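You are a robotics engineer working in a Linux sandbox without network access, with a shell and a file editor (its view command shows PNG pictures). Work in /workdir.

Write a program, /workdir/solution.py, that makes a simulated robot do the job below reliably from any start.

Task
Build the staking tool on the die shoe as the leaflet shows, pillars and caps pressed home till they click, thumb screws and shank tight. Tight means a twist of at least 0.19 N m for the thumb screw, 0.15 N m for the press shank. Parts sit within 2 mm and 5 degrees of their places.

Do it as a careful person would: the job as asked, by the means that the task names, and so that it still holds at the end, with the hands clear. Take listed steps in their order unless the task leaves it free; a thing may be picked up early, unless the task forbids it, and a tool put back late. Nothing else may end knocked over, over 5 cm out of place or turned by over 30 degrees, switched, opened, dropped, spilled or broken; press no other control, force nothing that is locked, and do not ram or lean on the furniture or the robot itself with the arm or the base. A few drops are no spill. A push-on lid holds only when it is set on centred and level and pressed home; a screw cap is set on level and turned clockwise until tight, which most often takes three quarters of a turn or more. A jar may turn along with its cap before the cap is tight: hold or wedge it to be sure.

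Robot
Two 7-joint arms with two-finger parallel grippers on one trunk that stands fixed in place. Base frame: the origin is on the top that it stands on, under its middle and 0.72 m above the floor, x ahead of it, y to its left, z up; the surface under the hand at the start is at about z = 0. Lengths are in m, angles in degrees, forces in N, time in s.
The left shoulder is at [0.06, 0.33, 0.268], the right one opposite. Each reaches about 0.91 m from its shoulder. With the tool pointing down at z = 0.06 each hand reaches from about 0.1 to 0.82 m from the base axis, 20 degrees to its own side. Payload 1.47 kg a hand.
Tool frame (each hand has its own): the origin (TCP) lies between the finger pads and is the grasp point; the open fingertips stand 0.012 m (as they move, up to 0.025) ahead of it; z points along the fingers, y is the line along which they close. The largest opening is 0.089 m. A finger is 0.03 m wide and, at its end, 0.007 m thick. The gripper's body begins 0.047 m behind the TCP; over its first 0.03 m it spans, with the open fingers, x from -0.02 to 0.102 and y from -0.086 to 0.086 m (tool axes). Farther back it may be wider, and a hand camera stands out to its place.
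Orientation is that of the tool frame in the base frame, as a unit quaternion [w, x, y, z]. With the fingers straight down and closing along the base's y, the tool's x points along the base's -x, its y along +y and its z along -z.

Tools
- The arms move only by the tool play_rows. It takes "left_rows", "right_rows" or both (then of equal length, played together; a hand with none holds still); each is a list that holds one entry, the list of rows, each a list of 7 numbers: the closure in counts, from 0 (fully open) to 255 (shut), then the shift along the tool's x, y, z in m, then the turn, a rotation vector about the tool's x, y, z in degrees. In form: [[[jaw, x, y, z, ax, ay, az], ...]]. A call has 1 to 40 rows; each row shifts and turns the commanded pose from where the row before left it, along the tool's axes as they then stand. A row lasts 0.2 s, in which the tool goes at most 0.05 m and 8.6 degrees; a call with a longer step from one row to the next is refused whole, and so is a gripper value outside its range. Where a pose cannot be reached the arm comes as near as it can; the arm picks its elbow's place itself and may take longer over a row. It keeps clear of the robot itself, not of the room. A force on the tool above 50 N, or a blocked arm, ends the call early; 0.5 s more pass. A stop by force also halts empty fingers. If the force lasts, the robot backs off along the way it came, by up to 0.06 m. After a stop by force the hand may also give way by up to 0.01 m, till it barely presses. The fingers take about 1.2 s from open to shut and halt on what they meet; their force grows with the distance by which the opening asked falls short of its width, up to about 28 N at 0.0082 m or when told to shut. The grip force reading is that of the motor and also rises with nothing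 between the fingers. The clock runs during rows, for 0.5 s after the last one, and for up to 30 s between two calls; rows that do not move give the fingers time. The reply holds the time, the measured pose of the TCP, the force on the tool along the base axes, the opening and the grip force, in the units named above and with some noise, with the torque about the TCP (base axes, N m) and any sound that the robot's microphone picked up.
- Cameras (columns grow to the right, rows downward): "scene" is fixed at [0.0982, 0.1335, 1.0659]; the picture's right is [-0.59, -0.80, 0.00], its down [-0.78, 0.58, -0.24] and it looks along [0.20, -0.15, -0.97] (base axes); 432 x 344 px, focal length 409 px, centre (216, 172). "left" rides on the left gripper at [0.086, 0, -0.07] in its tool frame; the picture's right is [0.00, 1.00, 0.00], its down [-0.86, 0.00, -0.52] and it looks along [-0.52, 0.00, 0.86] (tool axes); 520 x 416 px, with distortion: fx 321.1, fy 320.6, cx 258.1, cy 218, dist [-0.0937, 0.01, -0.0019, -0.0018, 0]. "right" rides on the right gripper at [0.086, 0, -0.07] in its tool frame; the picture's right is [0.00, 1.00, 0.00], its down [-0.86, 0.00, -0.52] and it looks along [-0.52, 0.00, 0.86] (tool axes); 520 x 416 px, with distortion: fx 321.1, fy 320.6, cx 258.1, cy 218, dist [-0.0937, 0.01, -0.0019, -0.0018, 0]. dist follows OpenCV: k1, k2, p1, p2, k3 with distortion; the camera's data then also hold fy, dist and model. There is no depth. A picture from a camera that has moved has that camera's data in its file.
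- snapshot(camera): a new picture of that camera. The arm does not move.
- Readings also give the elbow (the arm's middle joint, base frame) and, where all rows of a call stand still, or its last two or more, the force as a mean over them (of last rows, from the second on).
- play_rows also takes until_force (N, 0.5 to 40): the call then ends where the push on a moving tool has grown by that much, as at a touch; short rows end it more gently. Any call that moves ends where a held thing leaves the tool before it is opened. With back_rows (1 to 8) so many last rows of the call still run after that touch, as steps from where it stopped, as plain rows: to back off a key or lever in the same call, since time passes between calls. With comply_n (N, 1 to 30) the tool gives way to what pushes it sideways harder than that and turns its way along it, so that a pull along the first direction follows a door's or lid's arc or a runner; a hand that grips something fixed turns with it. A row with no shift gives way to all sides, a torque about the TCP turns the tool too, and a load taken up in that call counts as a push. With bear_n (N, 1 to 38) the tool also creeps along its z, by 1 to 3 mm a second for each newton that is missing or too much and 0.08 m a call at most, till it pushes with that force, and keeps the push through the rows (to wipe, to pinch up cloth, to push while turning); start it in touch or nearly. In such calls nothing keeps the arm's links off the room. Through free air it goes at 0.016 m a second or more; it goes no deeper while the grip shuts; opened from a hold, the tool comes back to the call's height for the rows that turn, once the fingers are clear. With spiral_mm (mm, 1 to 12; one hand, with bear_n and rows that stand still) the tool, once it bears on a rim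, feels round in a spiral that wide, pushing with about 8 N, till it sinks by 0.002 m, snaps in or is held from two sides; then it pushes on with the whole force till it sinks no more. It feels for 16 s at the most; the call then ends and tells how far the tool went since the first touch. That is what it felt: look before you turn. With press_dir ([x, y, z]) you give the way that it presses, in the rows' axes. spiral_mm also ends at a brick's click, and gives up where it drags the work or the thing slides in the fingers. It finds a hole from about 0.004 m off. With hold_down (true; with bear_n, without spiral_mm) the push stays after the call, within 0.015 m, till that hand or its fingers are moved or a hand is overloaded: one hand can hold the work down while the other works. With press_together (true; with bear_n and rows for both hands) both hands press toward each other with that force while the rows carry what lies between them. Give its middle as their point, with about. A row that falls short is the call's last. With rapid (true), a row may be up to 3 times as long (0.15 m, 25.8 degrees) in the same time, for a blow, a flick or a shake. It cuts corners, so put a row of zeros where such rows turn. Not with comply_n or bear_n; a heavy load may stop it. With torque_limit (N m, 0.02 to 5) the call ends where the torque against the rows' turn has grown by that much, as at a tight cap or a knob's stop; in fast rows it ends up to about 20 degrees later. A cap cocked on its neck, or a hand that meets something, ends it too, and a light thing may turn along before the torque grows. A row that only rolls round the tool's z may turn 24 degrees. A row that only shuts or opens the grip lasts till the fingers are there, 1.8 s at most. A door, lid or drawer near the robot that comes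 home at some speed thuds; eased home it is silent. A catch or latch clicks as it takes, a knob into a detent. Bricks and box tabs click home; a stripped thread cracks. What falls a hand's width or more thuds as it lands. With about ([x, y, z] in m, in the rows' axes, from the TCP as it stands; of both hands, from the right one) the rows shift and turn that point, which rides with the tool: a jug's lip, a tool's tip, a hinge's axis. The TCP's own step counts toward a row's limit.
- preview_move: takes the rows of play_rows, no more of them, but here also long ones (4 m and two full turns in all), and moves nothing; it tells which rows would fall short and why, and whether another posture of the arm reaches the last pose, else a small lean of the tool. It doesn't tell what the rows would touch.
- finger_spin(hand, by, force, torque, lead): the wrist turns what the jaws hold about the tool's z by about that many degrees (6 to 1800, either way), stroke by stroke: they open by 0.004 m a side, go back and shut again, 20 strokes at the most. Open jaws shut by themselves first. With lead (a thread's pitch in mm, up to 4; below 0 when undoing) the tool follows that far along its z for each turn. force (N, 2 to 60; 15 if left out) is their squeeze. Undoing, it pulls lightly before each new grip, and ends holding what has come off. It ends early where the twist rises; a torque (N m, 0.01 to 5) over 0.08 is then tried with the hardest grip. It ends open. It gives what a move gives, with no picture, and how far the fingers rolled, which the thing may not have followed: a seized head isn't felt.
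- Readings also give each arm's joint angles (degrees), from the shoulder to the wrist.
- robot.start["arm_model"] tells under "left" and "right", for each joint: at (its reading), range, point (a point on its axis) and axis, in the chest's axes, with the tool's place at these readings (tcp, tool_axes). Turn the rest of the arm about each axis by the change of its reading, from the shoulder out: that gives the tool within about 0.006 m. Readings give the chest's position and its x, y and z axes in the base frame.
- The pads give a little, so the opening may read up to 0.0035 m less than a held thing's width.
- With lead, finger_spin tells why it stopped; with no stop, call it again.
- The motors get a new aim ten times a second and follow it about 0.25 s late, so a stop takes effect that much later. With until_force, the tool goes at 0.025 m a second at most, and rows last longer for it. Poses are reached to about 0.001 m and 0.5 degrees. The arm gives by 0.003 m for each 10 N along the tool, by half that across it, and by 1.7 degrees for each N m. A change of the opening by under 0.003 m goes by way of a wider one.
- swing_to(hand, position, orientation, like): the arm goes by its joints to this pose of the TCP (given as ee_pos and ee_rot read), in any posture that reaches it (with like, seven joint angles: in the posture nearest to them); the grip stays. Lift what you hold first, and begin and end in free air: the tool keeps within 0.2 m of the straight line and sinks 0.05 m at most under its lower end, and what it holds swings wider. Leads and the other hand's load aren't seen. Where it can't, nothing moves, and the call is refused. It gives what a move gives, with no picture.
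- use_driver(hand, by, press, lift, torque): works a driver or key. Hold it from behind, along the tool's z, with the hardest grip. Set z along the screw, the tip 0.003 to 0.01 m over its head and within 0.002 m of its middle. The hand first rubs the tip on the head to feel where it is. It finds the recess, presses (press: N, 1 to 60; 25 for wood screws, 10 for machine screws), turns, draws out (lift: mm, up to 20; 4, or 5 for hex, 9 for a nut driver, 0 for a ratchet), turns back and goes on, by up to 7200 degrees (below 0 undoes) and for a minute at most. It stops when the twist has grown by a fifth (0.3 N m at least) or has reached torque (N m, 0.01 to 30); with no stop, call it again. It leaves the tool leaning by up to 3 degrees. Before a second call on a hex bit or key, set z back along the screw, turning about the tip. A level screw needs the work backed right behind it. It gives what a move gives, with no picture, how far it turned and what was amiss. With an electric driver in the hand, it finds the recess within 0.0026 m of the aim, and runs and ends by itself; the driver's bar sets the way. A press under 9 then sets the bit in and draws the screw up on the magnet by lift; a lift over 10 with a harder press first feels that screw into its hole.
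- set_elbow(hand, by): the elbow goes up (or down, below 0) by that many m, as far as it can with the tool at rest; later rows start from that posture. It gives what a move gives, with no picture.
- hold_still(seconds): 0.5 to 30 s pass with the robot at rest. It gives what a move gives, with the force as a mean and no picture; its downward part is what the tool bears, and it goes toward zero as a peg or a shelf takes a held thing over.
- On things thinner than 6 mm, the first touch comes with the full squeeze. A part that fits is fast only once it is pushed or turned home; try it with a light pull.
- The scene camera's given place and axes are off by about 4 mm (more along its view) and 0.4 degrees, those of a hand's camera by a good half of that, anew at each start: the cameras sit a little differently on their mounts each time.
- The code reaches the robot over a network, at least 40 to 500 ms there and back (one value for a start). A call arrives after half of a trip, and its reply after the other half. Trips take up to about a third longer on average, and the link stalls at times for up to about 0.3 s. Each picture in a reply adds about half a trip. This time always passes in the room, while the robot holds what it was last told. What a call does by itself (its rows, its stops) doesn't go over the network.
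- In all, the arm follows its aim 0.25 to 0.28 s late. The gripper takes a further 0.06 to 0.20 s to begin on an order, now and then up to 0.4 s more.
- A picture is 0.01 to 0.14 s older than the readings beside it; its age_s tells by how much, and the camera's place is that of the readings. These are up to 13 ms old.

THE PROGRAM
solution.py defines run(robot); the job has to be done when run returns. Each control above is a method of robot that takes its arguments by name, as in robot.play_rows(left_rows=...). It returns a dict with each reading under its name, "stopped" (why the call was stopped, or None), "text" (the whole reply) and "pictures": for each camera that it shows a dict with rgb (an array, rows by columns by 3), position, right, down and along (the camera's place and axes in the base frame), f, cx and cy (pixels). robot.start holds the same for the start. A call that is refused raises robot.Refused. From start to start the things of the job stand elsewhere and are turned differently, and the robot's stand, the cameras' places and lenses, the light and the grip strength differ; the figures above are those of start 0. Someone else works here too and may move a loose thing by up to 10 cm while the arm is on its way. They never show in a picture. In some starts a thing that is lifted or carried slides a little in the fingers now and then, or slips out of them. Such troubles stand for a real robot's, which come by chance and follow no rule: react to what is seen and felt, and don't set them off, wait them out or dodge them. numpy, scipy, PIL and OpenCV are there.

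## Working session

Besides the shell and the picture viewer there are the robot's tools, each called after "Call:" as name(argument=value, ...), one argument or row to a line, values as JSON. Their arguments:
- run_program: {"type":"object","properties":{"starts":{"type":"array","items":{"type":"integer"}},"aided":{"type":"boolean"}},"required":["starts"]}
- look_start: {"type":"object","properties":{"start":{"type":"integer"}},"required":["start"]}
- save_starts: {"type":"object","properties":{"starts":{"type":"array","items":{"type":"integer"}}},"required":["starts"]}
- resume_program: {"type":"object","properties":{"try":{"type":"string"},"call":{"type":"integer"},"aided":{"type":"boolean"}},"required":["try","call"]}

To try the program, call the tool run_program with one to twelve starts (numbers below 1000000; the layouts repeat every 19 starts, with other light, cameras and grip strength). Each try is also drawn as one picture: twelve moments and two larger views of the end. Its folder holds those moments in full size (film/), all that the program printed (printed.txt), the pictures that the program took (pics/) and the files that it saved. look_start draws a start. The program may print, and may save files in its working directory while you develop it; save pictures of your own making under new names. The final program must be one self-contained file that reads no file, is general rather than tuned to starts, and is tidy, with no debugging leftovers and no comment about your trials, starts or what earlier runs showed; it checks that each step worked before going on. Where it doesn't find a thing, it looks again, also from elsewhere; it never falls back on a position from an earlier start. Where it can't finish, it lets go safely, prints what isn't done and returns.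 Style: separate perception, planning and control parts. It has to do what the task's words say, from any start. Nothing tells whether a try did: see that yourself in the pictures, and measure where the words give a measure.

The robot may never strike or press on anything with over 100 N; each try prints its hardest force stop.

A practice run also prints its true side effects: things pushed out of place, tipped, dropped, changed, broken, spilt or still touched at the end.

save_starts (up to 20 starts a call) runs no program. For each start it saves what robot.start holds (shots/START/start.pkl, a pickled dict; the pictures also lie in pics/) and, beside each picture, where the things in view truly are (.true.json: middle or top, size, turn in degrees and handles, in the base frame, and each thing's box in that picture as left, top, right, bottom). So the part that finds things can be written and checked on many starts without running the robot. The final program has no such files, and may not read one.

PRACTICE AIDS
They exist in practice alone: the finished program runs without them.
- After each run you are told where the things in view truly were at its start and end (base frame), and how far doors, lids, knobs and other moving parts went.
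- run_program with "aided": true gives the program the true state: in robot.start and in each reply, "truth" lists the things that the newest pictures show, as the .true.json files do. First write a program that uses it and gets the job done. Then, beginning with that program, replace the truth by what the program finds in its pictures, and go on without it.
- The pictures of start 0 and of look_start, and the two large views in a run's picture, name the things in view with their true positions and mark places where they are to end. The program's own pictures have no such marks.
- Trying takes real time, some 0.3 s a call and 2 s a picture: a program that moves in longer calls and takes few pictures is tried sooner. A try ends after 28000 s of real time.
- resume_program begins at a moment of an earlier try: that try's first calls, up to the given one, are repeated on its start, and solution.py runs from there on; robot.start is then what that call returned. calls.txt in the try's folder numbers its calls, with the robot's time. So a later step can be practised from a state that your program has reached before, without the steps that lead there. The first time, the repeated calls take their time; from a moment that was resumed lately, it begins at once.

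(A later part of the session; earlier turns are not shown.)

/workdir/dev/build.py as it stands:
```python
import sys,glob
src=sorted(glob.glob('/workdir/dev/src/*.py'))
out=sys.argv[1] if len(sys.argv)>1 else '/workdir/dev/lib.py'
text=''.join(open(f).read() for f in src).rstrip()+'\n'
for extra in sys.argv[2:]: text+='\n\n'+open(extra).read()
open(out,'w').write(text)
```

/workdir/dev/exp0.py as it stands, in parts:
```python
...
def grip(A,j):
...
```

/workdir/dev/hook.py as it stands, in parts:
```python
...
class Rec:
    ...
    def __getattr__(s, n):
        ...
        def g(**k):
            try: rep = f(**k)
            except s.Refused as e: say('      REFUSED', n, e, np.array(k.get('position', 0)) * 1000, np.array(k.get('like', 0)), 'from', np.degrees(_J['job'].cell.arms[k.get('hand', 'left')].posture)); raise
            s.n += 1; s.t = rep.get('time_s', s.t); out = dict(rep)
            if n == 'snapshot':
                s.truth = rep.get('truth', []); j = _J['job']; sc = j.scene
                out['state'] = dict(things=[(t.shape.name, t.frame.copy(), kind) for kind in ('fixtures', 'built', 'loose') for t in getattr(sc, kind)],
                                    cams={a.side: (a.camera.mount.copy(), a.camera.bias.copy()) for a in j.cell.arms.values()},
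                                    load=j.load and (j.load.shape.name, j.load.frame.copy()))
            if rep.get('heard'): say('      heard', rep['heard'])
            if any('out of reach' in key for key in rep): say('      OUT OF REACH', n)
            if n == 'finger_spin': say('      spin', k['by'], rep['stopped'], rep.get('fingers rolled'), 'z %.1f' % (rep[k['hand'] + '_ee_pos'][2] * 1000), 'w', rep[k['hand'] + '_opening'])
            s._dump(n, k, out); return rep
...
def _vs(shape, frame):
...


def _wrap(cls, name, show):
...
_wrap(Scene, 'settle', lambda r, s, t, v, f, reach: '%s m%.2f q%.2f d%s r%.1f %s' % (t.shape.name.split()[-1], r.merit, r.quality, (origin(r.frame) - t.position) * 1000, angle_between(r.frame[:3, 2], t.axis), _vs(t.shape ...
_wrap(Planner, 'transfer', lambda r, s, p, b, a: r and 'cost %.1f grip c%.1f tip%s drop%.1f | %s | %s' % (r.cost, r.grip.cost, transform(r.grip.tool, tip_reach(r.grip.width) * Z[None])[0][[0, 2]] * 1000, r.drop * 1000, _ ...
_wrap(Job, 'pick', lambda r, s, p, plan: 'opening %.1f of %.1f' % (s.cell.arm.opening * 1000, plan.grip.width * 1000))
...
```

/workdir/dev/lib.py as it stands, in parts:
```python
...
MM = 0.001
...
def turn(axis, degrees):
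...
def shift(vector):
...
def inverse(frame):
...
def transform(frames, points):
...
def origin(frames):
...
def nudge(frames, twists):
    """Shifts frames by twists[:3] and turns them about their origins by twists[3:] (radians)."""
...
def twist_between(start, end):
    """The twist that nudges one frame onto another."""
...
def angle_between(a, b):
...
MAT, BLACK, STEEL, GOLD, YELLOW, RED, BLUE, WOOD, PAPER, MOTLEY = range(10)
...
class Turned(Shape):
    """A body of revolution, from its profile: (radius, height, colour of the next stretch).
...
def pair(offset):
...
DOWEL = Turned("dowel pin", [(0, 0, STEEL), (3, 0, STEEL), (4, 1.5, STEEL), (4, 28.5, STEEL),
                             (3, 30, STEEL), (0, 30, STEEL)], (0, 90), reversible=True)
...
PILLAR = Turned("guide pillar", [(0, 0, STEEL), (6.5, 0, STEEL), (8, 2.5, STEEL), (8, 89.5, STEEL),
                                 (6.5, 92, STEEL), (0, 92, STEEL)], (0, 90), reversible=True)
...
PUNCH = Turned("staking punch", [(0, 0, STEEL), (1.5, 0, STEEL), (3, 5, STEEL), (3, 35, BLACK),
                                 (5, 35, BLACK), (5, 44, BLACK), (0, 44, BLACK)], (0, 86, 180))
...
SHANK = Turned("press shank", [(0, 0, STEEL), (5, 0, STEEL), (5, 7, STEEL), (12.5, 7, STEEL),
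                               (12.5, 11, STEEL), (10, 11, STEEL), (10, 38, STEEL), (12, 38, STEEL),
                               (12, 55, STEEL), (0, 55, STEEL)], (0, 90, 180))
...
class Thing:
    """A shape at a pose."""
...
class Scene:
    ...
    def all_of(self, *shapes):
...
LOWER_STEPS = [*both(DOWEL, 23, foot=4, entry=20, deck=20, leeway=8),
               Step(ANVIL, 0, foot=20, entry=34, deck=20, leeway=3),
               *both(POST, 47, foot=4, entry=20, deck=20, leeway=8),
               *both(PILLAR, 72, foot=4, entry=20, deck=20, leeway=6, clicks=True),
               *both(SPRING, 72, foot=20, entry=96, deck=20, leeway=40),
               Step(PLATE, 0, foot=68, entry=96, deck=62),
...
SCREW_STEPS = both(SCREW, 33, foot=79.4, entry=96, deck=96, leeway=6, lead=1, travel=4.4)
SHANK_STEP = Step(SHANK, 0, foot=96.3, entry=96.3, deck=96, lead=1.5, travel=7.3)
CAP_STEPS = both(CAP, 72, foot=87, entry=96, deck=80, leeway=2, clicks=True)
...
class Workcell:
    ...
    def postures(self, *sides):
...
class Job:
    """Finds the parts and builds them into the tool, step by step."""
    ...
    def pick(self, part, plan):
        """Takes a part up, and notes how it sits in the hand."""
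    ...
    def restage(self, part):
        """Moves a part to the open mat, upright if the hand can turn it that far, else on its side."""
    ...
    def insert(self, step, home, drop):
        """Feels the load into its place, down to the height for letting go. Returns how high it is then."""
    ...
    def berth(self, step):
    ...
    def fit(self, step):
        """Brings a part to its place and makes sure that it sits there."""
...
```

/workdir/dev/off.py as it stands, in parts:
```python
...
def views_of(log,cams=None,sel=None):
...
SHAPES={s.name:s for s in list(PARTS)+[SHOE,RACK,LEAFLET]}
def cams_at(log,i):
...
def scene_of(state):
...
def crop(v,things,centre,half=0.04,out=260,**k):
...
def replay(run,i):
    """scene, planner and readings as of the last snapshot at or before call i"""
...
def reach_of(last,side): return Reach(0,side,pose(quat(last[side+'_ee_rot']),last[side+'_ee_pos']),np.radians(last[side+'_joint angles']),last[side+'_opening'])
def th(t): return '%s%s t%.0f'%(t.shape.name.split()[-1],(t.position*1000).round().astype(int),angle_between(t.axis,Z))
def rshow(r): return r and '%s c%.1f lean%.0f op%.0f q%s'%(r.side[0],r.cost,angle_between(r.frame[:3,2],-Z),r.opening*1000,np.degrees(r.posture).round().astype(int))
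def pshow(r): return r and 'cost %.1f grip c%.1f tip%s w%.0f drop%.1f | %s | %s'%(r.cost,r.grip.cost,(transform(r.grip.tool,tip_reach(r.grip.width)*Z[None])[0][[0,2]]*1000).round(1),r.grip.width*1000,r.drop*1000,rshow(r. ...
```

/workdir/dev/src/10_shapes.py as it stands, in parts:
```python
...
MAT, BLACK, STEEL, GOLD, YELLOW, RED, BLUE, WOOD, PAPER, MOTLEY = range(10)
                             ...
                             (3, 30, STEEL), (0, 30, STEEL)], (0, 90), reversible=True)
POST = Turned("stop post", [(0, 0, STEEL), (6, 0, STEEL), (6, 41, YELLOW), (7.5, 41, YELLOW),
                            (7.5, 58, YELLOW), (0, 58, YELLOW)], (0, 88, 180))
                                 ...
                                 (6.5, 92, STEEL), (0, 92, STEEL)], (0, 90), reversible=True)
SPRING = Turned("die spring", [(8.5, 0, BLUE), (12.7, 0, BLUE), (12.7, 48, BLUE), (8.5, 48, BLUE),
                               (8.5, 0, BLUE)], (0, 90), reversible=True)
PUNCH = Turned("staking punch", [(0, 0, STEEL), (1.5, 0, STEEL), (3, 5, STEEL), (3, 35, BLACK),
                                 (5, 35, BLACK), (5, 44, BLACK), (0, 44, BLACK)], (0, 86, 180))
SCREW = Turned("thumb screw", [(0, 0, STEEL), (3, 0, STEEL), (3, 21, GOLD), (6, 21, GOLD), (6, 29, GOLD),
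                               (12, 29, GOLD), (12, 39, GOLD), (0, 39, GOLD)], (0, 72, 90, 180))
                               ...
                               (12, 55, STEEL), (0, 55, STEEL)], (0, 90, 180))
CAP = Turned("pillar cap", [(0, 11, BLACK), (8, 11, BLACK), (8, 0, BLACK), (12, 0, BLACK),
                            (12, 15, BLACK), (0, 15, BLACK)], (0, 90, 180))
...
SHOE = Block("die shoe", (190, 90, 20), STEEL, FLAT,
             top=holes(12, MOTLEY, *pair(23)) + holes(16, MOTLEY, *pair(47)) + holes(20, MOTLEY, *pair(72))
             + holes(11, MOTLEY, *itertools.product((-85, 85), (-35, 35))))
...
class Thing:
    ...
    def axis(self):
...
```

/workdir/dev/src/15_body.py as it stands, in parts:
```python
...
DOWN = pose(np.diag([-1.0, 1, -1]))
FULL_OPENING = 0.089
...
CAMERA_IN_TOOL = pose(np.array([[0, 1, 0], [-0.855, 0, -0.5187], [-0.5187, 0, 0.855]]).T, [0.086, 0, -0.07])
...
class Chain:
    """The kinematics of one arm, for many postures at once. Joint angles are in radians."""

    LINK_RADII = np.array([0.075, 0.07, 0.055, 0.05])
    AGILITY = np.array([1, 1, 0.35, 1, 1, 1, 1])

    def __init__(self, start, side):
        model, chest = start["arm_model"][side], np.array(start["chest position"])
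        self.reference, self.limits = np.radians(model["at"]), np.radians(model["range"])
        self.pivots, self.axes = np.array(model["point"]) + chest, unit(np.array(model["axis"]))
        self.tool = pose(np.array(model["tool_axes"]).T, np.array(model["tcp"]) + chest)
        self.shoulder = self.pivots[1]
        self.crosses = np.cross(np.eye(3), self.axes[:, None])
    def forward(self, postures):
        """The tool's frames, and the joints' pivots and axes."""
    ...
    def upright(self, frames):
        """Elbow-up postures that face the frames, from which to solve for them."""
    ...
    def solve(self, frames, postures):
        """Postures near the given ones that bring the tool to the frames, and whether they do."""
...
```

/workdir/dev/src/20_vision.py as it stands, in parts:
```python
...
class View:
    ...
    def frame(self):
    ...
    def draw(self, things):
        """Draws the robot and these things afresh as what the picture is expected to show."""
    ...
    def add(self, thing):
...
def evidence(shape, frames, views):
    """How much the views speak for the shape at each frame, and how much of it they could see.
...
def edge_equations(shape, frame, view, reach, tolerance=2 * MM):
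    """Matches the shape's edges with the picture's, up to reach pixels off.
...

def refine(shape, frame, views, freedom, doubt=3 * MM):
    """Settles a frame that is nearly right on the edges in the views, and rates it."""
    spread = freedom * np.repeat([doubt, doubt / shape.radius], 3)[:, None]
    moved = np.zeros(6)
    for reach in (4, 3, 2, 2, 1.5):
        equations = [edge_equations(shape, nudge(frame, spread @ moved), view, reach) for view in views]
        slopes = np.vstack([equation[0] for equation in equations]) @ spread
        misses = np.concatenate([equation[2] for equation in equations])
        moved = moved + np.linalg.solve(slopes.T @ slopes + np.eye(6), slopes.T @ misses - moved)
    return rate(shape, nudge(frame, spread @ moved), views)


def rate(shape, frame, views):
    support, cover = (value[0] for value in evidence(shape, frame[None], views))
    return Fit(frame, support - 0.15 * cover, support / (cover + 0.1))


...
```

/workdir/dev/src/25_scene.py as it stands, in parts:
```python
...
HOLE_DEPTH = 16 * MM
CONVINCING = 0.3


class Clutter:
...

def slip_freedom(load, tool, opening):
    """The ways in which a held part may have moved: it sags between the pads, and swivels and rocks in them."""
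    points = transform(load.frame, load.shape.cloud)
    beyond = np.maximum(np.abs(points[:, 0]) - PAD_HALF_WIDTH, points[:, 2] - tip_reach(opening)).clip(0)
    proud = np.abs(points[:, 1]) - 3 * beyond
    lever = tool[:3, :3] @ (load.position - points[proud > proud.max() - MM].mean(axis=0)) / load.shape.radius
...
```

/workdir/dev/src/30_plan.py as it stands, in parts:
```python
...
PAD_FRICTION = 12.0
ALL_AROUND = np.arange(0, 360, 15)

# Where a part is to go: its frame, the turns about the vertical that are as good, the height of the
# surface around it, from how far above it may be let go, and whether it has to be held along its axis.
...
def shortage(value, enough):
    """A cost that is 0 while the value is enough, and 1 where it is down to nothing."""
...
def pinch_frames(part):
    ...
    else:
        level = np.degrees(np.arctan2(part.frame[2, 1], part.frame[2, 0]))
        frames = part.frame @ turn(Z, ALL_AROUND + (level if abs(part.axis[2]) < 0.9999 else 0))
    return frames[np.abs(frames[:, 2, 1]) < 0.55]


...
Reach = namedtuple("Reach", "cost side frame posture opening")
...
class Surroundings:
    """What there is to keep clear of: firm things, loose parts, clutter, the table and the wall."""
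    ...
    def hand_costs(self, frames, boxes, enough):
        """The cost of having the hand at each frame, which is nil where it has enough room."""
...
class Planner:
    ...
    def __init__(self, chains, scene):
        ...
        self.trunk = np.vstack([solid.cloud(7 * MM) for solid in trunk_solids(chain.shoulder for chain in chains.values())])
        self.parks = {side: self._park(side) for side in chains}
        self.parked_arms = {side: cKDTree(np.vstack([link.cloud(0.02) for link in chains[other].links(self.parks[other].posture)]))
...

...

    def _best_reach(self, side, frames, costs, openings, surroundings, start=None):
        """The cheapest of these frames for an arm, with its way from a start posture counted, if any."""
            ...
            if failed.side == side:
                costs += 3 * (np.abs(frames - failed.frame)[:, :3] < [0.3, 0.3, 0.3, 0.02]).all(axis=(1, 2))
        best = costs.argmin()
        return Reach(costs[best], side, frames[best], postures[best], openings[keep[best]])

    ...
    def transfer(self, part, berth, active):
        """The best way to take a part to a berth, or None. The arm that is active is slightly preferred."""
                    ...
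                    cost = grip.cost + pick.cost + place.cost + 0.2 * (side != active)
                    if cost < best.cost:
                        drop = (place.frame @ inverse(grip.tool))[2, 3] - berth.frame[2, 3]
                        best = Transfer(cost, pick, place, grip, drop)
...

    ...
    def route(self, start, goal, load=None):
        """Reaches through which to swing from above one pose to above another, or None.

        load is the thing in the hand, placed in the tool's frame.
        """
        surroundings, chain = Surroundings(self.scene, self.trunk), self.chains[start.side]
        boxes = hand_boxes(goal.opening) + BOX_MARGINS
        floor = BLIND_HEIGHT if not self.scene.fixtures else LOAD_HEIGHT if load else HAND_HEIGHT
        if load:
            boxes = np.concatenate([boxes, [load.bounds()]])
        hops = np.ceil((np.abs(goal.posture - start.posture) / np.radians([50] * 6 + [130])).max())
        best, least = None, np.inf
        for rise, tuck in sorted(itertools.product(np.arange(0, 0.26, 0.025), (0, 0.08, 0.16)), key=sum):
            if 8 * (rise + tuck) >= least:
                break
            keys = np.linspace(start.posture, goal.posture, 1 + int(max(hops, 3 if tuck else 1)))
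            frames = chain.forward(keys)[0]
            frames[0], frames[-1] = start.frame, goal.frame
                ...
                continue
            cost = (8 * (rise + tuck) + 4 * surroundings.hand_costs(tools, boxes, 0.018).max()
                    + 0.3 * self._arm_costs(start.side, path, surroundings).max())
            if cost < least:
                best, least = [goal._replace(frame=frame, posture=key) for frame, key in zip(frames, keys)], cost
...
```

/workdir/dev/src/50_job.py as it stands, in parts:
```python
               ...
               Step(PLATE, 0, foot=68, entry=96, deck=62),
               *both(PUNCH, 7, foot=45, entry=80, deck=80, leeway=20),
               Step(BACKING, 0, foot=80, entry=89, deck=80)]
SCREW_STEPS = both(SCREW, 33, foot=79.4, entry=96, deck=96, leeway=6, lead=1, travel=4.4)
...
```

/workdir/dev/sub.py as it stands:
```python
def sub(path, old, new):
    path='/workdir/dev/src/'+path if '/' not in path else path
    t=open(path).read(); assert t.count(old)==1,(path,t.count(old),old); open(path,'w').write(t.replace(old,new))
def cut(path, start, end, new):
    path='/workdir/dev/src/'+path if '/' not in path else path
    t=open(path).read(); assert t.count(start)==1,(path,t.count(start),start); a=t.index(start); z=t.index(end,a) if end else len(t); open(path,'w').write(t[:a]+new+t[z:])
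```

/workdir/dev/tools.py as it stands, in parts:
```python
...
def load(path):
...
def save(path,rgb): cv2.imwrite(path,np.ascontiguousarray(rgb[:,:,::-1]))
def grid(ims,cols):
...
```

View /workdir/tmp/a.png

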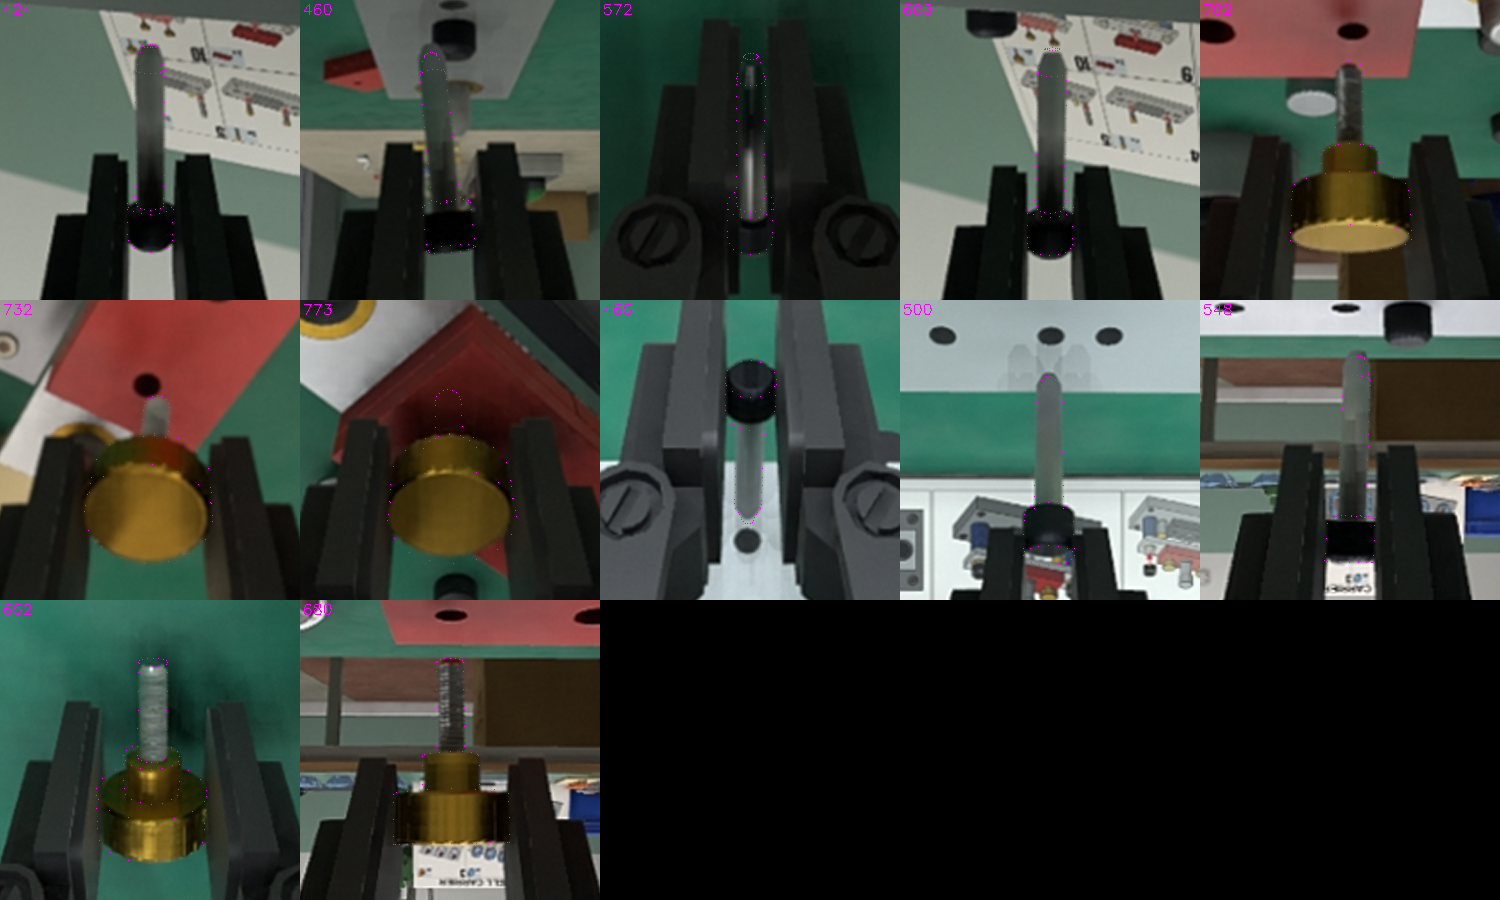

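```bash
cd /workdir; export OMP_NUM_THREADS=1 OPENBLAS_NUM_THREADS=1
python - <<'E'
import sys; sys.path.insert(0,'dev')
from sub import *
cut('20_vision.py','def refine(','def rate(','''def scaled(freedom, shape, distance):
    """The twists by which a shape moves about this far in each way that it is free to."""
    return freedom * np.repeat([distance, distance / shape.radius], 3)[:, None]


def refine(shape, frame, views, freedom, doubt=3 * MM, moved=np.zeros(6)):
    """Settles a frame that is nearly right, or is so once moved by so many doubts, on the edges in the views."""
    spread = scaled(freedom, shape, doubt)
    for reach in (4, 3, 2, 2, 1.5):
        equations = [edge_equations(shape, nudge(frame, spread @ moved), view, reach) for view in views]
        slopes = np.vstack([equation[0] for equation in equations]) @ spread
        misses = np.concatenate([equation[2] for equation in equations])
        moved = moved + np.linalg.solve(slopes.T @ slopes + np.eye(6), slopes.T @ misses - moved)
    return rate(shape, nudge(frame, spread @ moved), views)


''')
sub('25_scene.py','''

def slip_freedom''','''
    def track(self, part, view, freedom):
        """The fit of a part that may have slipped; the farther that would be, the more evidence it takes."""
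        self.draw([view], without=[part])
        spread = scaled(freedom, part.shape, SLIP)
        slips = self.rng.normal(size=(1200, 6)) * self.rng.uniform(size=(1200, 1)) * 3 * freedom.any(axis=0)
        support = evidence(part.shape, nudge(part.frame, slips @ spread.T), [view])[0]
        likely = slips[np.argsort(SLIP_COST * np.linalg.norm(slips, axis=1) - support)[:5]]
        fits = [refine(part.shape, part.frame, [view], freedom, SLIP, slip) for slip in (np.zeros(6), *likely)]
        slips = [np.linalg.pinv(spread) @ twist_between(part.frame, fit.frame) for fit in fits]
        return max(zip(fits, slips), key=lambda pair: pair[0].merit - SLIP_COST * np.linalg.norm(pair[1]))[0]


def slip_freedom''')
sub('25_scene.py','CONVINCING = 0.3\n','CONVINCING = 0.3\nSLIP, SLIP_COST = 2 * MM, 0.02\n')
E
python dev/build.py
cat > tmp/a8.py <<'E'
import sys; sys.path.insert(0,'/workdir/dev')
from off import *
np.set_printoptions(precision=1)
data=[]
for run in ('013_start0','013_start5','013_start1'):
    log=load('runs/'+run)
    for i,(n,k,r) in enumerate(log):
        if n!='snapshot' or not r['state']['load']: continue
        cams=cams_at(log,i); v=views_of(log,cams,sel=[i])[0][0]
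        T=shift(v.camera.bias)@reach_of(v.last,v.side).frame; op=v.last[v.side+'_opening']
        v.last=None; data.append((run,i,v,T,op))
pickle.dump(data,open('tmp/hover.pkl','wb'))
E
python tmp/a8.py
cat > tmp/a9.py <<'E'
import sys; sys.path.insert(0,'/workdir/dev')
from off import *
data=pickle.load(open('tmp/hover.pkl','rb'))
def mk(p): 
    hr,hl,sr,tl,tr,L=p
    return Turned('staking punch',[(0,0,STEEL),(tr,0,STEEL),(sr,tl,STEEL),(sr,L-hl,BLACK),(hr,L-hl,BLACK),(hr,L,BLACK),(0,L,BLACK)],(0,86,180))
items=[]
for run,i,v,T,op in data:
    if v.state['load'][0]!='staking punch': continue
    ld=Thing(PUNCH,v.state['load'][1]); sc=scene_of(v.state); fr=slip_freedom(ld,T,op)
    f=sc.track(Thing(PUNCH,T@ld.frame),v,fr); items.append((v,f.frame,fr)); print(i,op,f.merit)
def score(p):
    s=mk(p); return np.mean([refine(s,F,[v],fr+0.3*np.diag([1,1,1,0,0,0]),2*MM).merit for v,F,fr in items])
p=np.array([5,9,3,5,1.5,44.]); best=score(p); print(best)
for it in range(2):
  for k in range(6):
    vals=p[k]+np.array([-1,-.6,-.3,0,.3,.6,1])*(1.5 if k in(1,3,5) else .7)
    sc=[score(np.where(np.arange(6)==k,x,p)) for x in vals]; p[k]=vals[np.argmax(sc)]; print(k,p[k].round(2),np.round(sc,3))
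print(p)
E
python tmp/a9.py
```

```text
424 0.0107 0.2523940980638603
460 0.0109 0.07848702742868949
572 0.0056 0.03984650300701622
603 0.0108 0.3987360868680211
465 0.0111 0.3604315296677059
500 0.0109 0.22929118005385551
548 0.0108 0.14335258276473145
419 0.0111 0.2583047647971002
0.2071123511000438
0 4.79 [0.2  0.23 0.23 0.21 0.19 0.18 0.17]
1 8.1 [0.28 0.28 0.26 0.23 0.2  0.19 0.19]
2 2.79 [0.13 0.25 0.29 0.28 0.2  0.11 0.04]
3 4.1 [0.29 0.3  0.3  0.29 0.29 0.28 0.29]
4 1.5 [0.27 0.29 0.29 0.3  0.3  0.3  0.29]
5 44.0 [0.25 0.29 0.29 0.3  0.29 0.26 0.22]
0 4.79 [0.24 0.27 0.28 0.3  0.29 0.27 0.24]
1 8.1 [0.25 0.27 0.3  0.3  0.27 0.25 0.22]
2 2.79 [0.07 0.17 0.25 0.3  0.28 0.2  0.07]
3 3.65 [0.26 0.29 0.31 0.3  0.3  0.29 0.28]
4 1.5 [0.27 0.28 0.3  0.31 0.3  0.3  0.29]
5 44.0 [0.25 0.28 0.3  0.31 0.29 0.26 0.22]
[ 4.79  8.1   2.79  3.65  1.5  44.  ]
```

```bash
cd /workdir; export OMP_NUM_THREADS=1 OPENBLAS_NUM_THREADS=1
python - <<'E'
import sys; sys.path.insert(0,'dev')
from sub import *
sub('10_shapes.py','''[(0, 0, STEEL), (1.5, 0, STEEL), (3, 5, STEEL), (3, 35, BLACK),
                                 (5, 35, BLACK),''','''[(0, 0, STEEL), (1.5, 0, STEEL), (2.9, 4, STEEL), (2.9, 36, BLACK),
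                                 (5, 36, BLACK),''')
sub('50_job.py','foot=45,','foot=44,'); sub('50_job.py','entry=89,','entry=88,')
E
python dev/build.py
cat > tmp/a9.py <<'E'
import sys; sys.path.insert(0,'/workdir/dev')
from off import *
data=pickle.load(open('tmp/hover.pkl','rb'))
def mks(p): 
    sr,sl,nr,nl,hr,L,ch=p
    return Turned('thumb screw',[(0,0,STEEL),(sr-ch,0,STEEL),(sr,ch+.01,STEEL),(sr,sl,GOLD),(nr,sl,GOLD),(nr,nl,GOLD),(hr,nl,GOLD),(hr,L,GOLD),(0,L,GOLD)],(0,))
def mkp(p):
    sr,sl,hr,L,ch=p
    return Turned('stop post',[(0,0,STEEL),(sr-ch,0,STEEL),(sr,ch+.01,STEEL),(sr,sl,YELLOW),(hr,sl,YELLOW),(hr,L,YELLOW),(0,L,YELLOW)],(0,))
for S,mk,p,st in ((SCREW,mks,[3,21,6,29,12,39,.6],[.5,1.5,.7,1.5,.7,1.5,.5]),(POST,mkp,[6,41,7.5,58,1],[.5,2,.7,1.5,.9])):
  items=[]
  for run,i,v,T,op in data:
    if v.state['load'][0]!=S.name: continue
    ld=Thing(S,v.state['load'][1]); sc=scene_of(v.state); fr=slip_freedom(ld,T,op)
    f=sc.track(Thing(S,T@ld.frame),v,fr); items.append((v,f.frame,fr))
  def score(p):
    s=mk(p); return np.mean([refine(s,F,[v],fr+0.3*np.diag([1,1,1,0,0,0]),2*MM).merit for v,F,fr in items])
  p=np.array(p,float); print(len(items),score(p))
  for it in range(2):
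   for k in range(len(p)):
    vals=p[k]+np.array([-1,-.6,-.3,0,.3,.6,1])*st[k]
    vals=np.abs(vals); sc=[score(np.where(np.arange(len(p))==k,x,p)) for x in vals]; p[k]=vals[np.argmax(sc)]
    if it: print(k,p[k].round(2),np.round(sc,2))
E
python tmp/a9.py
cat > tmp/a7.py <<'E'
import sys; sys.path.insert(0,'/workdir/dev')
from off import *
np.set_printoptions(precision=1)
ims=[]
for run,i,v,T,op in pickle.load(open('tmp/hover.pkl','rb')):
        ld=Thing(SHAPES[v.state['load'][0]],v.state['load'][1]); part=Thing(ld.shape,T@ld.frame)
        sc=scene_of(v.state); foot=lambda F: transform(F,np.array([[0,0,-ld.shape.size[2]/2*np.sign(F[2,2])]]))[0]
        fs=[sc.track(part,v,slip_freedom(ld,T,op)) for u in range(4)]
        d=np.array([foot(f.frame)-foot(part.frame) for f in fs])*1000; f=fs[0]
        ts=[t for t in v.truth if t['name']==ld.shape.name]
        t=ts and min(ts,key=lambda t:np.linalg.norm(np.array(t['centre'])-part.position))
        if np.abs(d).max()>1.2 or f.quality<0.15: print(i,ld.shape.name.split()[-1],'q%.2f'%f.quality,d[0],'spread %.1f r%.0f'%(np.ptp(d,axis=0).max(),angle_between(f.frame[:3,2],part.axis)),t and ('e%s t%s'%((origin(f.frame)-t['centre'])*1000,t['tilt'])))
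E
python tmp/a7.py | sed -E 's/ +/ /g; s/\[ /[/g'
```

```text
5 0.22090875738835894
0 2.5 [0.31 0.31 0.3  0.3  0.28 0.26 0.22]
1 21.45 [0.26 0.29 0.3  0.31 0.28 0.25 0.25]
2 5.79 [0.24 0.27 0.28 0.31 0.29 0.28 0.26]
3 29.45 [0.22 0.26 0.29 0.31 0.26 0.22 0.2 ]
4 11.3 [0.19 0.22 0.25 0.31 0.3  0.27 0.24]
5 39.0 [0.11 0.19 0.24 0.31 0.28 0.23 0.16]
6 0.3 [0.3  0.3  0.3  0.31 0.31 0.29 0.29]
6 0.04894634599982495
0 5.85 [0.07 0.12 0.17 0.2  0.19 0.16 0.08]
1 43.0 [0.1  0.13 0.17 0.2  0.18 0.17 0.13]
2 6.59 [0.15 0.19 0.2  0.2  0.17 0.15 0.12]
3 58.0 [0.13 0.13 0.16 0.2  0.21 0.19 0.15]
4 0.1 [0.19 0.19 0.21 0.21 0.2  0.19 0.18]
200 post q0.19 [-1.3 -1.3 -0. ] spread 0.0 r2 e[0.3 0.7 -0.2] t0
233 post q0.09 [-1.4 1.2 -0.1] spread 0.1 r2 e[0.2 0.2 -0.4] t1
358 spring q0.68 [-1. 0.7 -0. ] spread 0.9 r1 e[0.3 -0.1 -0. ] t0
390 plate q1.04 [-0.6 1.4 -0.3] spread 0.0 r0 e[0. 0.7 -0.1] t0
460 punch q0.37 [-4.3 0.7 -0.9] spread 0.9 r6 e[0.2 -0.3 -0.7] t6
732 screw q0.55 [-1.4 -0.3 0.9] spread 0.3 r2 e[-0.3 0.4 0.9] t4
863 shank q0.60 [-1.3 0.2 -0.7] spread 0.2 r1 e[-0.3 1.6 -1.1] t2
106 pin q0.15 [-0.1 0.3 0.8] spread 0.0 r1 e[-0.3 -0.8 0.6] t0
222 post q0.12 [-1.7 0.9 -0.1] spread 0.0 r2 e[0.5 -0.4 0.3] t1
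254 post q0.24 [-1.5 0.8 -0.3] spread 3.5 r2 e[0.3 0.5 0. ] t0
316 pillar q0.30 [0.7 -1.7 1.1] spread 0.1 r1 e[0.2 -0.8 -0.1] t0
548 punch q0.45 [0.5 -1.5 0.6] spread 0.0 r2 e[0.6 0. 0.3] t2
680 screw q0.10 [-1.1 0.2 -0.3] spread 0.6 r2 e[0.7 0.4 0.7] t1
238 post q0.17 [-2.1 0.5 0.2] spread 0.0 r2 e[-1. -0.1 -0. ] t0
262 pillar q0.36 [-0.7 -0.6 3. ] spread 0.3 r0 e[-0.6 0.5 -0.5] t0
```

```bash
cd /workdir; export OMP_NUM_THREADS=1 OPENBLAS_NUM_THREADS=1
cat > tmp/a7.py <<'E'
import sys; sys.path.insert(0,'/workdir/dev')
from off import *
ims=[]
for run,i,v,T,op in pickle.load(open('tmp/hover.pkl','rb')):
    if (run[-1],i) in (('0',200),('5',222),('0',103),('0',863),('5',316),('0',702)):
        ld=Thing(SHAPES[v.state['load'][0]],v.state['load'][1]); part=Thing(ld.shape,T@ld.frame)
        c=part.position+0.25*ld.shape.size[2]*Z
        im=crop(v,[part],c,half=0.012+0.25*ld.shape.size[2],out=400); im=(255*(im/255)**0.6).astype(np.uint8); cv2.putText(im,str(i)+' %.1f'%(op*1000),(2,14),0,.5,(255,0,255)); ims.append(im)
save('tmp/a.png',grid(ims,3))
E
python tmp/a7.py
```

```text
(no output)
```

View /workdir/tmp/a.png

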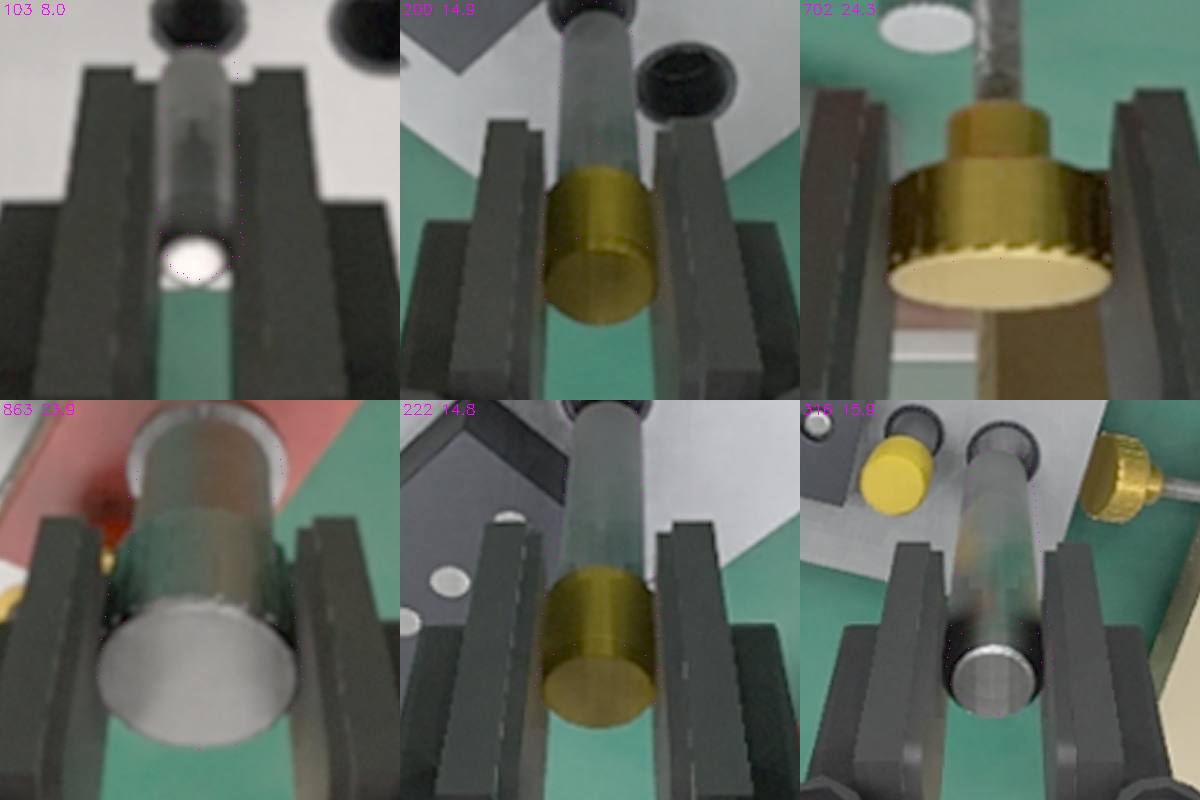

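```bash
cd /workdir; export OMP_NUM_THREADS=1 OPENBLAS_NUM_THREADS=1
cat > tmp/a9.py <<'E'
import sys; sys.path.insert(0,'/workdir/dev')
from off import *
data=pickle.load(open('tmp/hover.pkl','rb'))
def mks(p): 
    sr,sl,nr,nl,hr,L=p
    return Turned('thumb screw',[(0,0,STEEL),(sr,0,STEEL),(sr,sl,GOLD),(nr,sl,GOLD),(nr,nl,GOLD),(hr,nl,GOLD),(hr,L,GOLD),(0,L,GOLD)],(0,))
def mkp(p):
    sr,sl,hr,ch=p; L=58
    return Turned('stop post',[(0,0,STEEL),(sr,0,STEEL),(sr,sl,YELLOW),(hr,sl,YELLOW),(hr,L-ch,YELLOW),(hr-ch,L,YELLOW),(0,L,YELLOW)],(0,))
def mkd(p):
    r,a,b=p; L=30
    return Turned('d',[(0,0,STEEL),(r-a,0,STEEL),(r,b,STEEL),(r,L-b,STEEL),(r-a,L,STEEL),(0,L,STEEL)],(0,))
def mkg(p):
    r,a,b=p; L=92
    return Turned('d',[(0,0,STEEL),(r-a,0,STEEL),(r,b,STEEL),(r,L-b,STEEL),(r-a,L,STEEL),(0,L,STEEL)],(0,))
def mkk(p):
    fr,fl,br,bl,hr=p
    return Turned('d',[(0,0,STEEL),(5,0,STEEL),(5,7,STEEL),(fr,7,STEEL),(fr,fl,STEEL),(br,fl,STEEL),(br,bl,STEEL),(hr,bl,STEEL),(hr,55,STEEL),(0,55,STEEL)],(0,))
for S,mk,p,st in ((SCREW,mks,[2.8,21.5,5.8,29.5,11.5,39],[.4,1.5,.7,1.5,.7,1]),(POST,mkp,[5.9,43,6.9,.6],[.4,2,.6,.5]),(DOWEL,mkd,[4,1,1.5],[.4,.7,1]),(PILLAR,mkg,[8,1.5,2.5],[.5,1,1.5]),(SHANK,mkk,[12.5,11,10,38,12],[1,2,1,3,1])):
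  items=[]
  for run,i,v,T,op in data:
    if v.state['load'][0]!=S.name: continue
    ld=Thing(S,v.state['load'][1]); sc=scene_of(v.state); fr=slip_freedom(ld,T,op)
    f=sc.track(Thing(mk(p),T@ld.frame),v,fr); items.append((v,f.frame,fr))
  def score(p):
    s=mk(p); return np.mean([refine(s,F,[v],fr,2*MM).merit for v,F,fr in items])
  p=np.array(p,float); print(S.name,len(items),score(p))
  for it in range(2):
   for k in range(len(p)):
    vals=p[k]+np.array([-1,-.6,-.3,0,.3,.6,1])*st[k]
    vals=np.abs(vals)+1e-3; sc=[score(np.where(np.arange(len(p))==k,x,p)) for x in vals]; p[k]=vals[np.argmax(sc)]
  print(p.round(2),max(sc))
E
python tmp/a9.py; grep -h "pick opening" runs/013*/out.txt | sed -E 's/.*opening //' | sort -k3n | awk '{a[$3]=a[$3]" "$1} END{for(k in a)print k,a[k]}' | sort -n
```

```text
thumb screw 5 0.29811077229383703
[ 2.68 21.05  6.01 29.5  11.5  39.  ] 0.31357952235896625
stop post 6 0.21991018593305622
[ 5.9 43.6  6.9  0.6] 0.219942853672351
dowel pin 6 0.12178338054611838
[4.   1.21 1.5 ] 0.1217372966121198
guide pillar 6 0.118106404060853
[7.7 2.1 4.3] 0.18111686638698318
press shank 1 0.30195896978311476
[12.5 11.6 10.  36.2 11.4] 0.34855395363862673
6.0  6.0
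8.0  7.5 7.9 7.9 8.0 8.1 8.1 8.2 8.3
10.0  10.7 10.8 10.8 10.9 10.9 11.1 11.1
15.0  14.3 14.4 14.4 14.5 14.7 14.8 14.9 15.1
16.0  15.6 15.7 15.8 15.9 15.9 15.9 16.0 16.0
24.0  23.3 23.4 23.6 23.7 23.9 23.9 24.0 24.3 24.7
25.4  24.8 24.8 24.8 24.9 25.0 25.7
40.0  39.9 40.0 40.1 40.2
44.0  43.8 43.8 43.9 44.0 44.1 44.1
```

```bash
cd /workdir; export OMP_NUM_THREADS=1 OPENBLAS_NUM_THREADS=1
python - <<'E'
import sys; sys.path.insert(0,'dev')
from sub import *
cut('10_shapes.py','POST = Turned','SPRING = Turned','''POST = Turned("stop post", [(0, 0, STEEL), (5.9, 0, STEEL), (5.9, 43.5, YELLOW), (6.9, 43.5, YELLOW),
                            (6.9, 57.4, YELLOW), (6.3, 58, YELLOW), (0, 58, YELLOW)], (0, 88, 180))
PILLAR = Turned("guide pillar", [(0, 0, STEEL), (6, 0, STEEL), (7.8, 4, STEEL), (7.8, 88, STEEL),
                                 (6, 92, STEEL), (0, 92, STEEL)], (0, 90), reversible=True)
''')
cut('10_shapes.py','SCREW = Turned','CAP = Turned','''SCREW = Turned("thumb screw", [(0, 0, STEEL), (2.8, 0, STEEL), (2.8, 21, GOLD), (6, 21, GOLD), (6, 29.5, GOLD),
                               (11.6, 29.5, GOLD), (11.6, 39, GOLD), (0, 39, GOLD)], (0, 72, 90, 180))
SHANK = Turned("press shank", [(0, 0, STEEL), (5, 0, STEEL), (5, 7, STEEL), (12.5, 7, STEEL),
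                               (12.5, 11, STEEL), (10, 11, STEEL), (10, 37, STEEL), (11.6, 37, STEEL),
                               (11.6, 55, STEEL), (0, 55, STEEL)], (0, 90, 180))
''')
# ---- planner
sub('30_plan.py','''        level = np.degrees(np.arctan2(part.frame[2, 1], part.frame[2, 0]))
        frames = part.frame @ turn(Z, ALL_AROUND + (level if abs(part.axis[2]) < 0.9999 else 0))
''','''        level = np.degrees(np.arctan2(part.frame[2, 1], part.frame[2, 0])) if abs(part.axis[2]) < 0.9999 else 0
        frames = part.frame @ turn(Z, level + (ALL_AROUND if abs(part.axis[2]) > 0.9 else ROLLS))
''')
sub('30_plan.py','ALL_AROUND = np.arange(0, 360, 15)\n','ALL_AROUND = np.arange(0, 360, 15)\nROLLS = np.add.outer([0, 180], [0, -5, 5, -10, 10, -18, 18, -30, 30]).ravel()\n')
cut('30_plan.py','        self.parks = {side','    def _best_reach','''        self.parks = {side: self._beside_shoulder(side, (0.2, 0.45, 0.08), 150) for side in chains}
        self.readies = {side: self._beside_shoulder(side, (0.36, 0, 0.05), 150) for side in chains}
        self.other_arms = {side: cKDTree(self._parked_axis(other)) for side, other in itertools.permutations(chains)}
        self.failed = []

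    def _beside_shoulder(self, side, offset, yaw):
        chain = self.chains[side]
        outward = np.sign(chain.shoulder[1])
        frame = shift(chain.shoulder + np.multiply(offset, [1, outward, 1])) @ turn(Z, yaw * outward) @ DOWN
        return Reach(0, side, frame, chain.solve(frame[None], chain.upright(frame[None]))[0][0], FULL_OPENING)

    def _parked_axis(self, side):
        """Points along the middle of a parked arm, from the table on."""
        spine = self.chains[side].spine(self.parks[side].posture)
        return np.linspace(np.vstack([spine[0] * [1, 1, 0], spine[:-1]]), spine, 12).reshape(-1, 3)

    def _arm_costs(self, side, postures, surroundings):
        """The cost of each posture for coming near a joint's limit, full stretch, the robot itself or the room."""
        chain, other = self.chains[side], self.other_arms[side]
        slack = np.degrees(np.minimum(postures - chain.limits[:, 0], chain.limits[:, 1] - postures))
        spine = chain.spine(postures)[:, 1:]
        points = spine[:, :-1] + np.linspace(0, 1, 7)[:, None, None, None] * np.diff(spine, axis=1)
        distances = [surroundings.tree.query(points, distance_upper_bound=0.12)[0], points[..., 2], surroundings.wall - points[..., 0]]
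        room = np.min([(np.min(distances, axis=(0, 1)) - chain.LINK_RADII[1:]).min(axis=1),
                       np.linalg.norm((spine[:, 1:] - chain.shoulder)[..., :2], axis=2).min(axis=1) - 0.13,
                       other.query(points)[0].min(axis=(0, 2)) - 0.205,
                       other.query(origin(chain.forward(postures)[0] @ CAMERA_IN_TOOL))[0] - 0.125], axis=0)
        costs = (2 * shortage(slack, 25).sum(axis=1) + shortage(np.abs(postures[:, 5]), 0.35) + 3 * shortage(room, 0.05)
                 + 4 * shortage(postures[:, 3] - chain.STRAIGHT_ELBOW, 0.8)
                 + 0.05 * (postures[:, [2, 4, 6]] ** 2).sum(axis=1) + 0.3 * np.maximum(postures[:, 1], 0) ** 2)
        return np.where((slack.min(axis=1) < 3) | (room < 3 * MM), np.inf, costs)

''')
sub('15_body.py','    AGILITY =','    STRAIGHT_ELBOW = np.radians(23)\n    AGILITY =')
sub('30_plan.py','''                costs += 3 * (np.abs(frames - failed.frame)[:, :3] < [0.3, 0.3, 0.3, 0.02]).all(axis=(1, 2))
''','''                alike = np.abs(frames - failed.frame)[:, :3] < [0.3, 0.3, 0.3, 0.03]
                costs += 3 * alike.all(axis=(1, 2)) + alike[..., 3].all(axis=1)
''')
sub('30_plan.py','''                    if cost < best.cost:
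''','''                    if cost < best.cost and self.route(pick, place, Thing(part.shape, inverse(grip.tool))):
''')
sub('30_plan.py','''        load is the thing in the hand, placed in the tool's frame.
        """
        surroundings, chain = Surroundings(self.scene, self.trunk), self.chains[start.side]
''','''        load is the thing in the hand, placed in the tool's frame.
        """
        surroundings = Surroundings(self.scene, self.trunk)
        direct = self._leg(start, goal, load, surroundings)
        if direct:
            return direct
        out = self._leg(start, self.readies[start.side]._replace(opening=goal.opening), load, surroundings)
        onward = out and self._leg(out[-1], goal, load, surroundings)
        return onward and out + onward

    def _leg(self, start, goal, load, surroundings):
        """The best way that keeps close to a straight swing by the joints. It may begin in a tight spot."""
        chain = self.chains[start.side]
''')
sub('30_plan.py','''            cost = (8 * (rise + tuck) + 4 * surroundings.hand_costs(tools, boxes, 0.018).max()
                    + 0.3 * self._arm_costs(start.side, path, surroundings).max())
''','''            strains = self._arm_costs(start.side, path, surroundings)
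            cost = (8 * (rise + tuck) + 4 * surroundings.hand_costs(tools, boxes, 0.018).max()
                    + 0.3 * strains[np.isfinite(strains[:6]).argmax():].max())
''')
# ---- hook
sub('/workdir/dev/hook.py',"load=j.load and","clutter=np.packbits(sc.clutter.full), load=j.load and")
sub('/workdir/dev/hook.py',"_wrap(Planner, 'transfer'","_wrap(Scene, 'track', lambda r, s, t, v, f: '%s q%.2f d%s r%.1f %s' % (t.shape.name.split()[-1], r.quality, (origin(r.frame) - t.position) * 1000, angle_between(r.frame[:3, 2], t.axis), _vs(t.shape, r.frame)))\n_wrap(Planner, 'transfer'")
E
python dev/build.py
cat > tmp/p2.py <<'E'
# plan the whole job offline from the state after exploring
import sys; sys.path.insert(0,'/workdir/dev')
from off import *
class J: pass
def after_explore(run):
    log=load('runs/'+run)
    i=next(i for i,(n,k,r) in enumerate(log) if 'state' in r and sum(kind=='loose' for _,_,kind in r['state']['things'])>10)
    return replay(run,i)[1:3]
for run in sys.argv[1:]:
    sc,P=after_explore(run); j=J(); j.scene=sc; j.planner=P; j.cell=J(); j.cell.arm=J(); j.cell.arm.side='left'
    print(run,[rshow(r) for r in P.parks.values()],[rshow(r) for r in P.readies.values()] if run==sys.argv[1] else ''); t0=time.time(); worst=0
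    for step in LOWER_STEPS+SCREW_STEPS+[SHANK_STEP]+CAP_STEPS:
        parts=[p for p in sc.loose if p.shape is step.shape]; b=Job.berth(j,step)
        if parts:
            part=min(parts,key=lambda p:np.linalg.norm(p.position-sc.all_of(SHOE)[0].position))
            plan=P.transfer(part,b,'left'); tag=''
            if plan is None: plan=Job.restage(j,part); tag='RESTAGE'
            if plan and not P.route(P.parks[plan.pick.side],plan.pick): tag+=' NOROUTE'
            if tag or plan.cost>6: print('  ',th(part),tag,pshow(plan))
            sc.loose.remove(part)
        else: print('  absent',step.shape.name)
        sc.built.append(Thing(step.shape,b.frame))
    print('  cpu %.0f'%(time.time()-t0))
E
(python tmp/p2.py 013_start0 013_start1 013_start2 > tmp/o1.txt & python tmp/p2.py 013_start5 013_start17 > tmp/o2.txt; wait); cat tmp/o1.txt tmp/o2.txt | sed -E 's/ +/ /g; s/\[ /[/g'
```

```text
013_start0 ['l c0.0 lean0 op89 q[-66 3 0 94 0 83 -96]', 'r c0.0 lean0 op89 q[-66 3 0 94 0 83 -96]'] ['l c0.0 lean0 op89 q[0 -23 0 125 0 78 -30]', 'r c0.0 lean0 op89 q[0 -23 0 125 0 78 -30]']
 punch[460 55 4] t86 cost 8.0 grip c6.6 tip[2.3 10.6] w10 drop20.0 | l c0.3 lean26 op24 q[47 23 -2 125 -43 39 123] | l c1.1 lean60 op24 q[30 31 1 107 49 84 36]
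 punch[210 368 4] t86 cost 8.6 grip c6.7 tip[5.9 8.7] w10 drop20.0 | r c1.0 lean41 op24 q[63 63 3 60 44 63 -110] | r c0.7 lean45 op24 q[62 28 0 103 -19 90 -21]
 cpu 51
013_start1 ['l c0.0 lean0 op89 q[-66 3 0 94 0 83 -96]', 'r c0.0 lean0 op89 q[-66 3 0 94 0 83 -96]'] 
 punch[200 208 4] t86 cost 9.1 grip c6.7 tip[5.9 8.7] w10 drop20.0 | r c1.3 lean41 op24 q[75 30 1 143 0 -34 0] | r c0.8 lean45 op24 q[59 16 3 126 99 19 59]
 punch[451 149 4] t86 RESTAGE cost 11.5 grip c7.3 tip[1.6 4.6] w10 drop0.0 | r c1.1 lean15 op18 q[57 48 -1 79 -15 60 -15] | r c2.9 lean75 op24 q[15 32 1 137 73 78 -169]
 shank[489 397 13] t90 RESTAGE cost 6.7 grip c4.5 tip[2.4 -7.9] w20 drop-0.0 | l c1.0 lean35 op32 q[-15 36 0 100 10 77 -20] | l c1.1 lean60 op38 q[67 54 -1 80 -33 97 152]
 cpu 58
013_start2 ['l c0.0 lean0 op89 q[-66 3 0 94 0 83 -96]', 'r c0.0 lean0 op89 q[-66 3 0 94 0 83 -96]'] 
 punch[376 81 4] t86 cost 10.9 grip c6.7 tip[8.2 10.3] w10 drop18.7 | l c3.4 lean56 op14 q[8 23 1 136 67 62 -157] | l c0.9 lean30 op24 q[65 2 0 136 -34 58 -48]
 punch[128 250 4] t86 cost 9.9 grip c6.7 tip[8.2 10.3] w10 drop18.7 | r c2.2 lean56 op24 q[60 46 3 95 61 67 -138] | r c0.9 lean30 op24 q[67 27 0 99 -18 78 -31]
 cpu 35
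013_start5 ['l c0.0 lean0 op89 q[-66 3 0 94 0 83 -96]', 'r c0.0 lean0 op89 q[-66 3 0 94 0 83 -96]'] ['l c0.0 lean0 op89 q[0 -23 0 125 0 78 -30]', 'r c0.0 lean0 op89 q[0 -23 0 125 0 78 -30]']
 punch[429 121 4] t86 cost 10.5 grip c7.0 tip[0.1 10.4] w10 drop20.0 | r c0.3 lean12 op24 q[55 44 -1 85 -10 59 -15] | r c3.0 lean75 op24 q[94 24 -1 132 -95 71 155]
 punch[402 26 4] t86 cost 7.9 grip c6.7 tip[5.9 8.7] w10 drop20.0 | l c0.4 lean41 op24 q[25 17 2 137 76 40 -141] | l c0.8 lean45 op24 q[23 10 0 129 16 84 15]
 screw[269 268 9] t72 RESTAGE cost 4.0 grip c1.9 tip[-5.8 2.6] w23 drop0.0 | r c1.7 lean6 op37 q[69 48 0 78 4 58 -22] | r c0.2 lean3 op37 q[58 46 0 83 -1 54 -17]
 cpu 87Traceback (most recent call last):
  File "/workdir/tmp/p2.py", line 10, in <module>
    sc,P=after_explore(run); j=J(); j.scene=sc; j.planner=P; j.cell=J(); j.cell.arm=J(); j.cell.arm.side='left'
         ~~~~~~~~~~~~~^^^^^
  File "/workdir/tmp/p2.py", line 7, in after_explore
    i=next(i for i,(n,k,r) in enumerate(log) if 'state' in r and sum(kind=='loose' for _,_,kind in r['state']['things'])>10)
StopIteration
```

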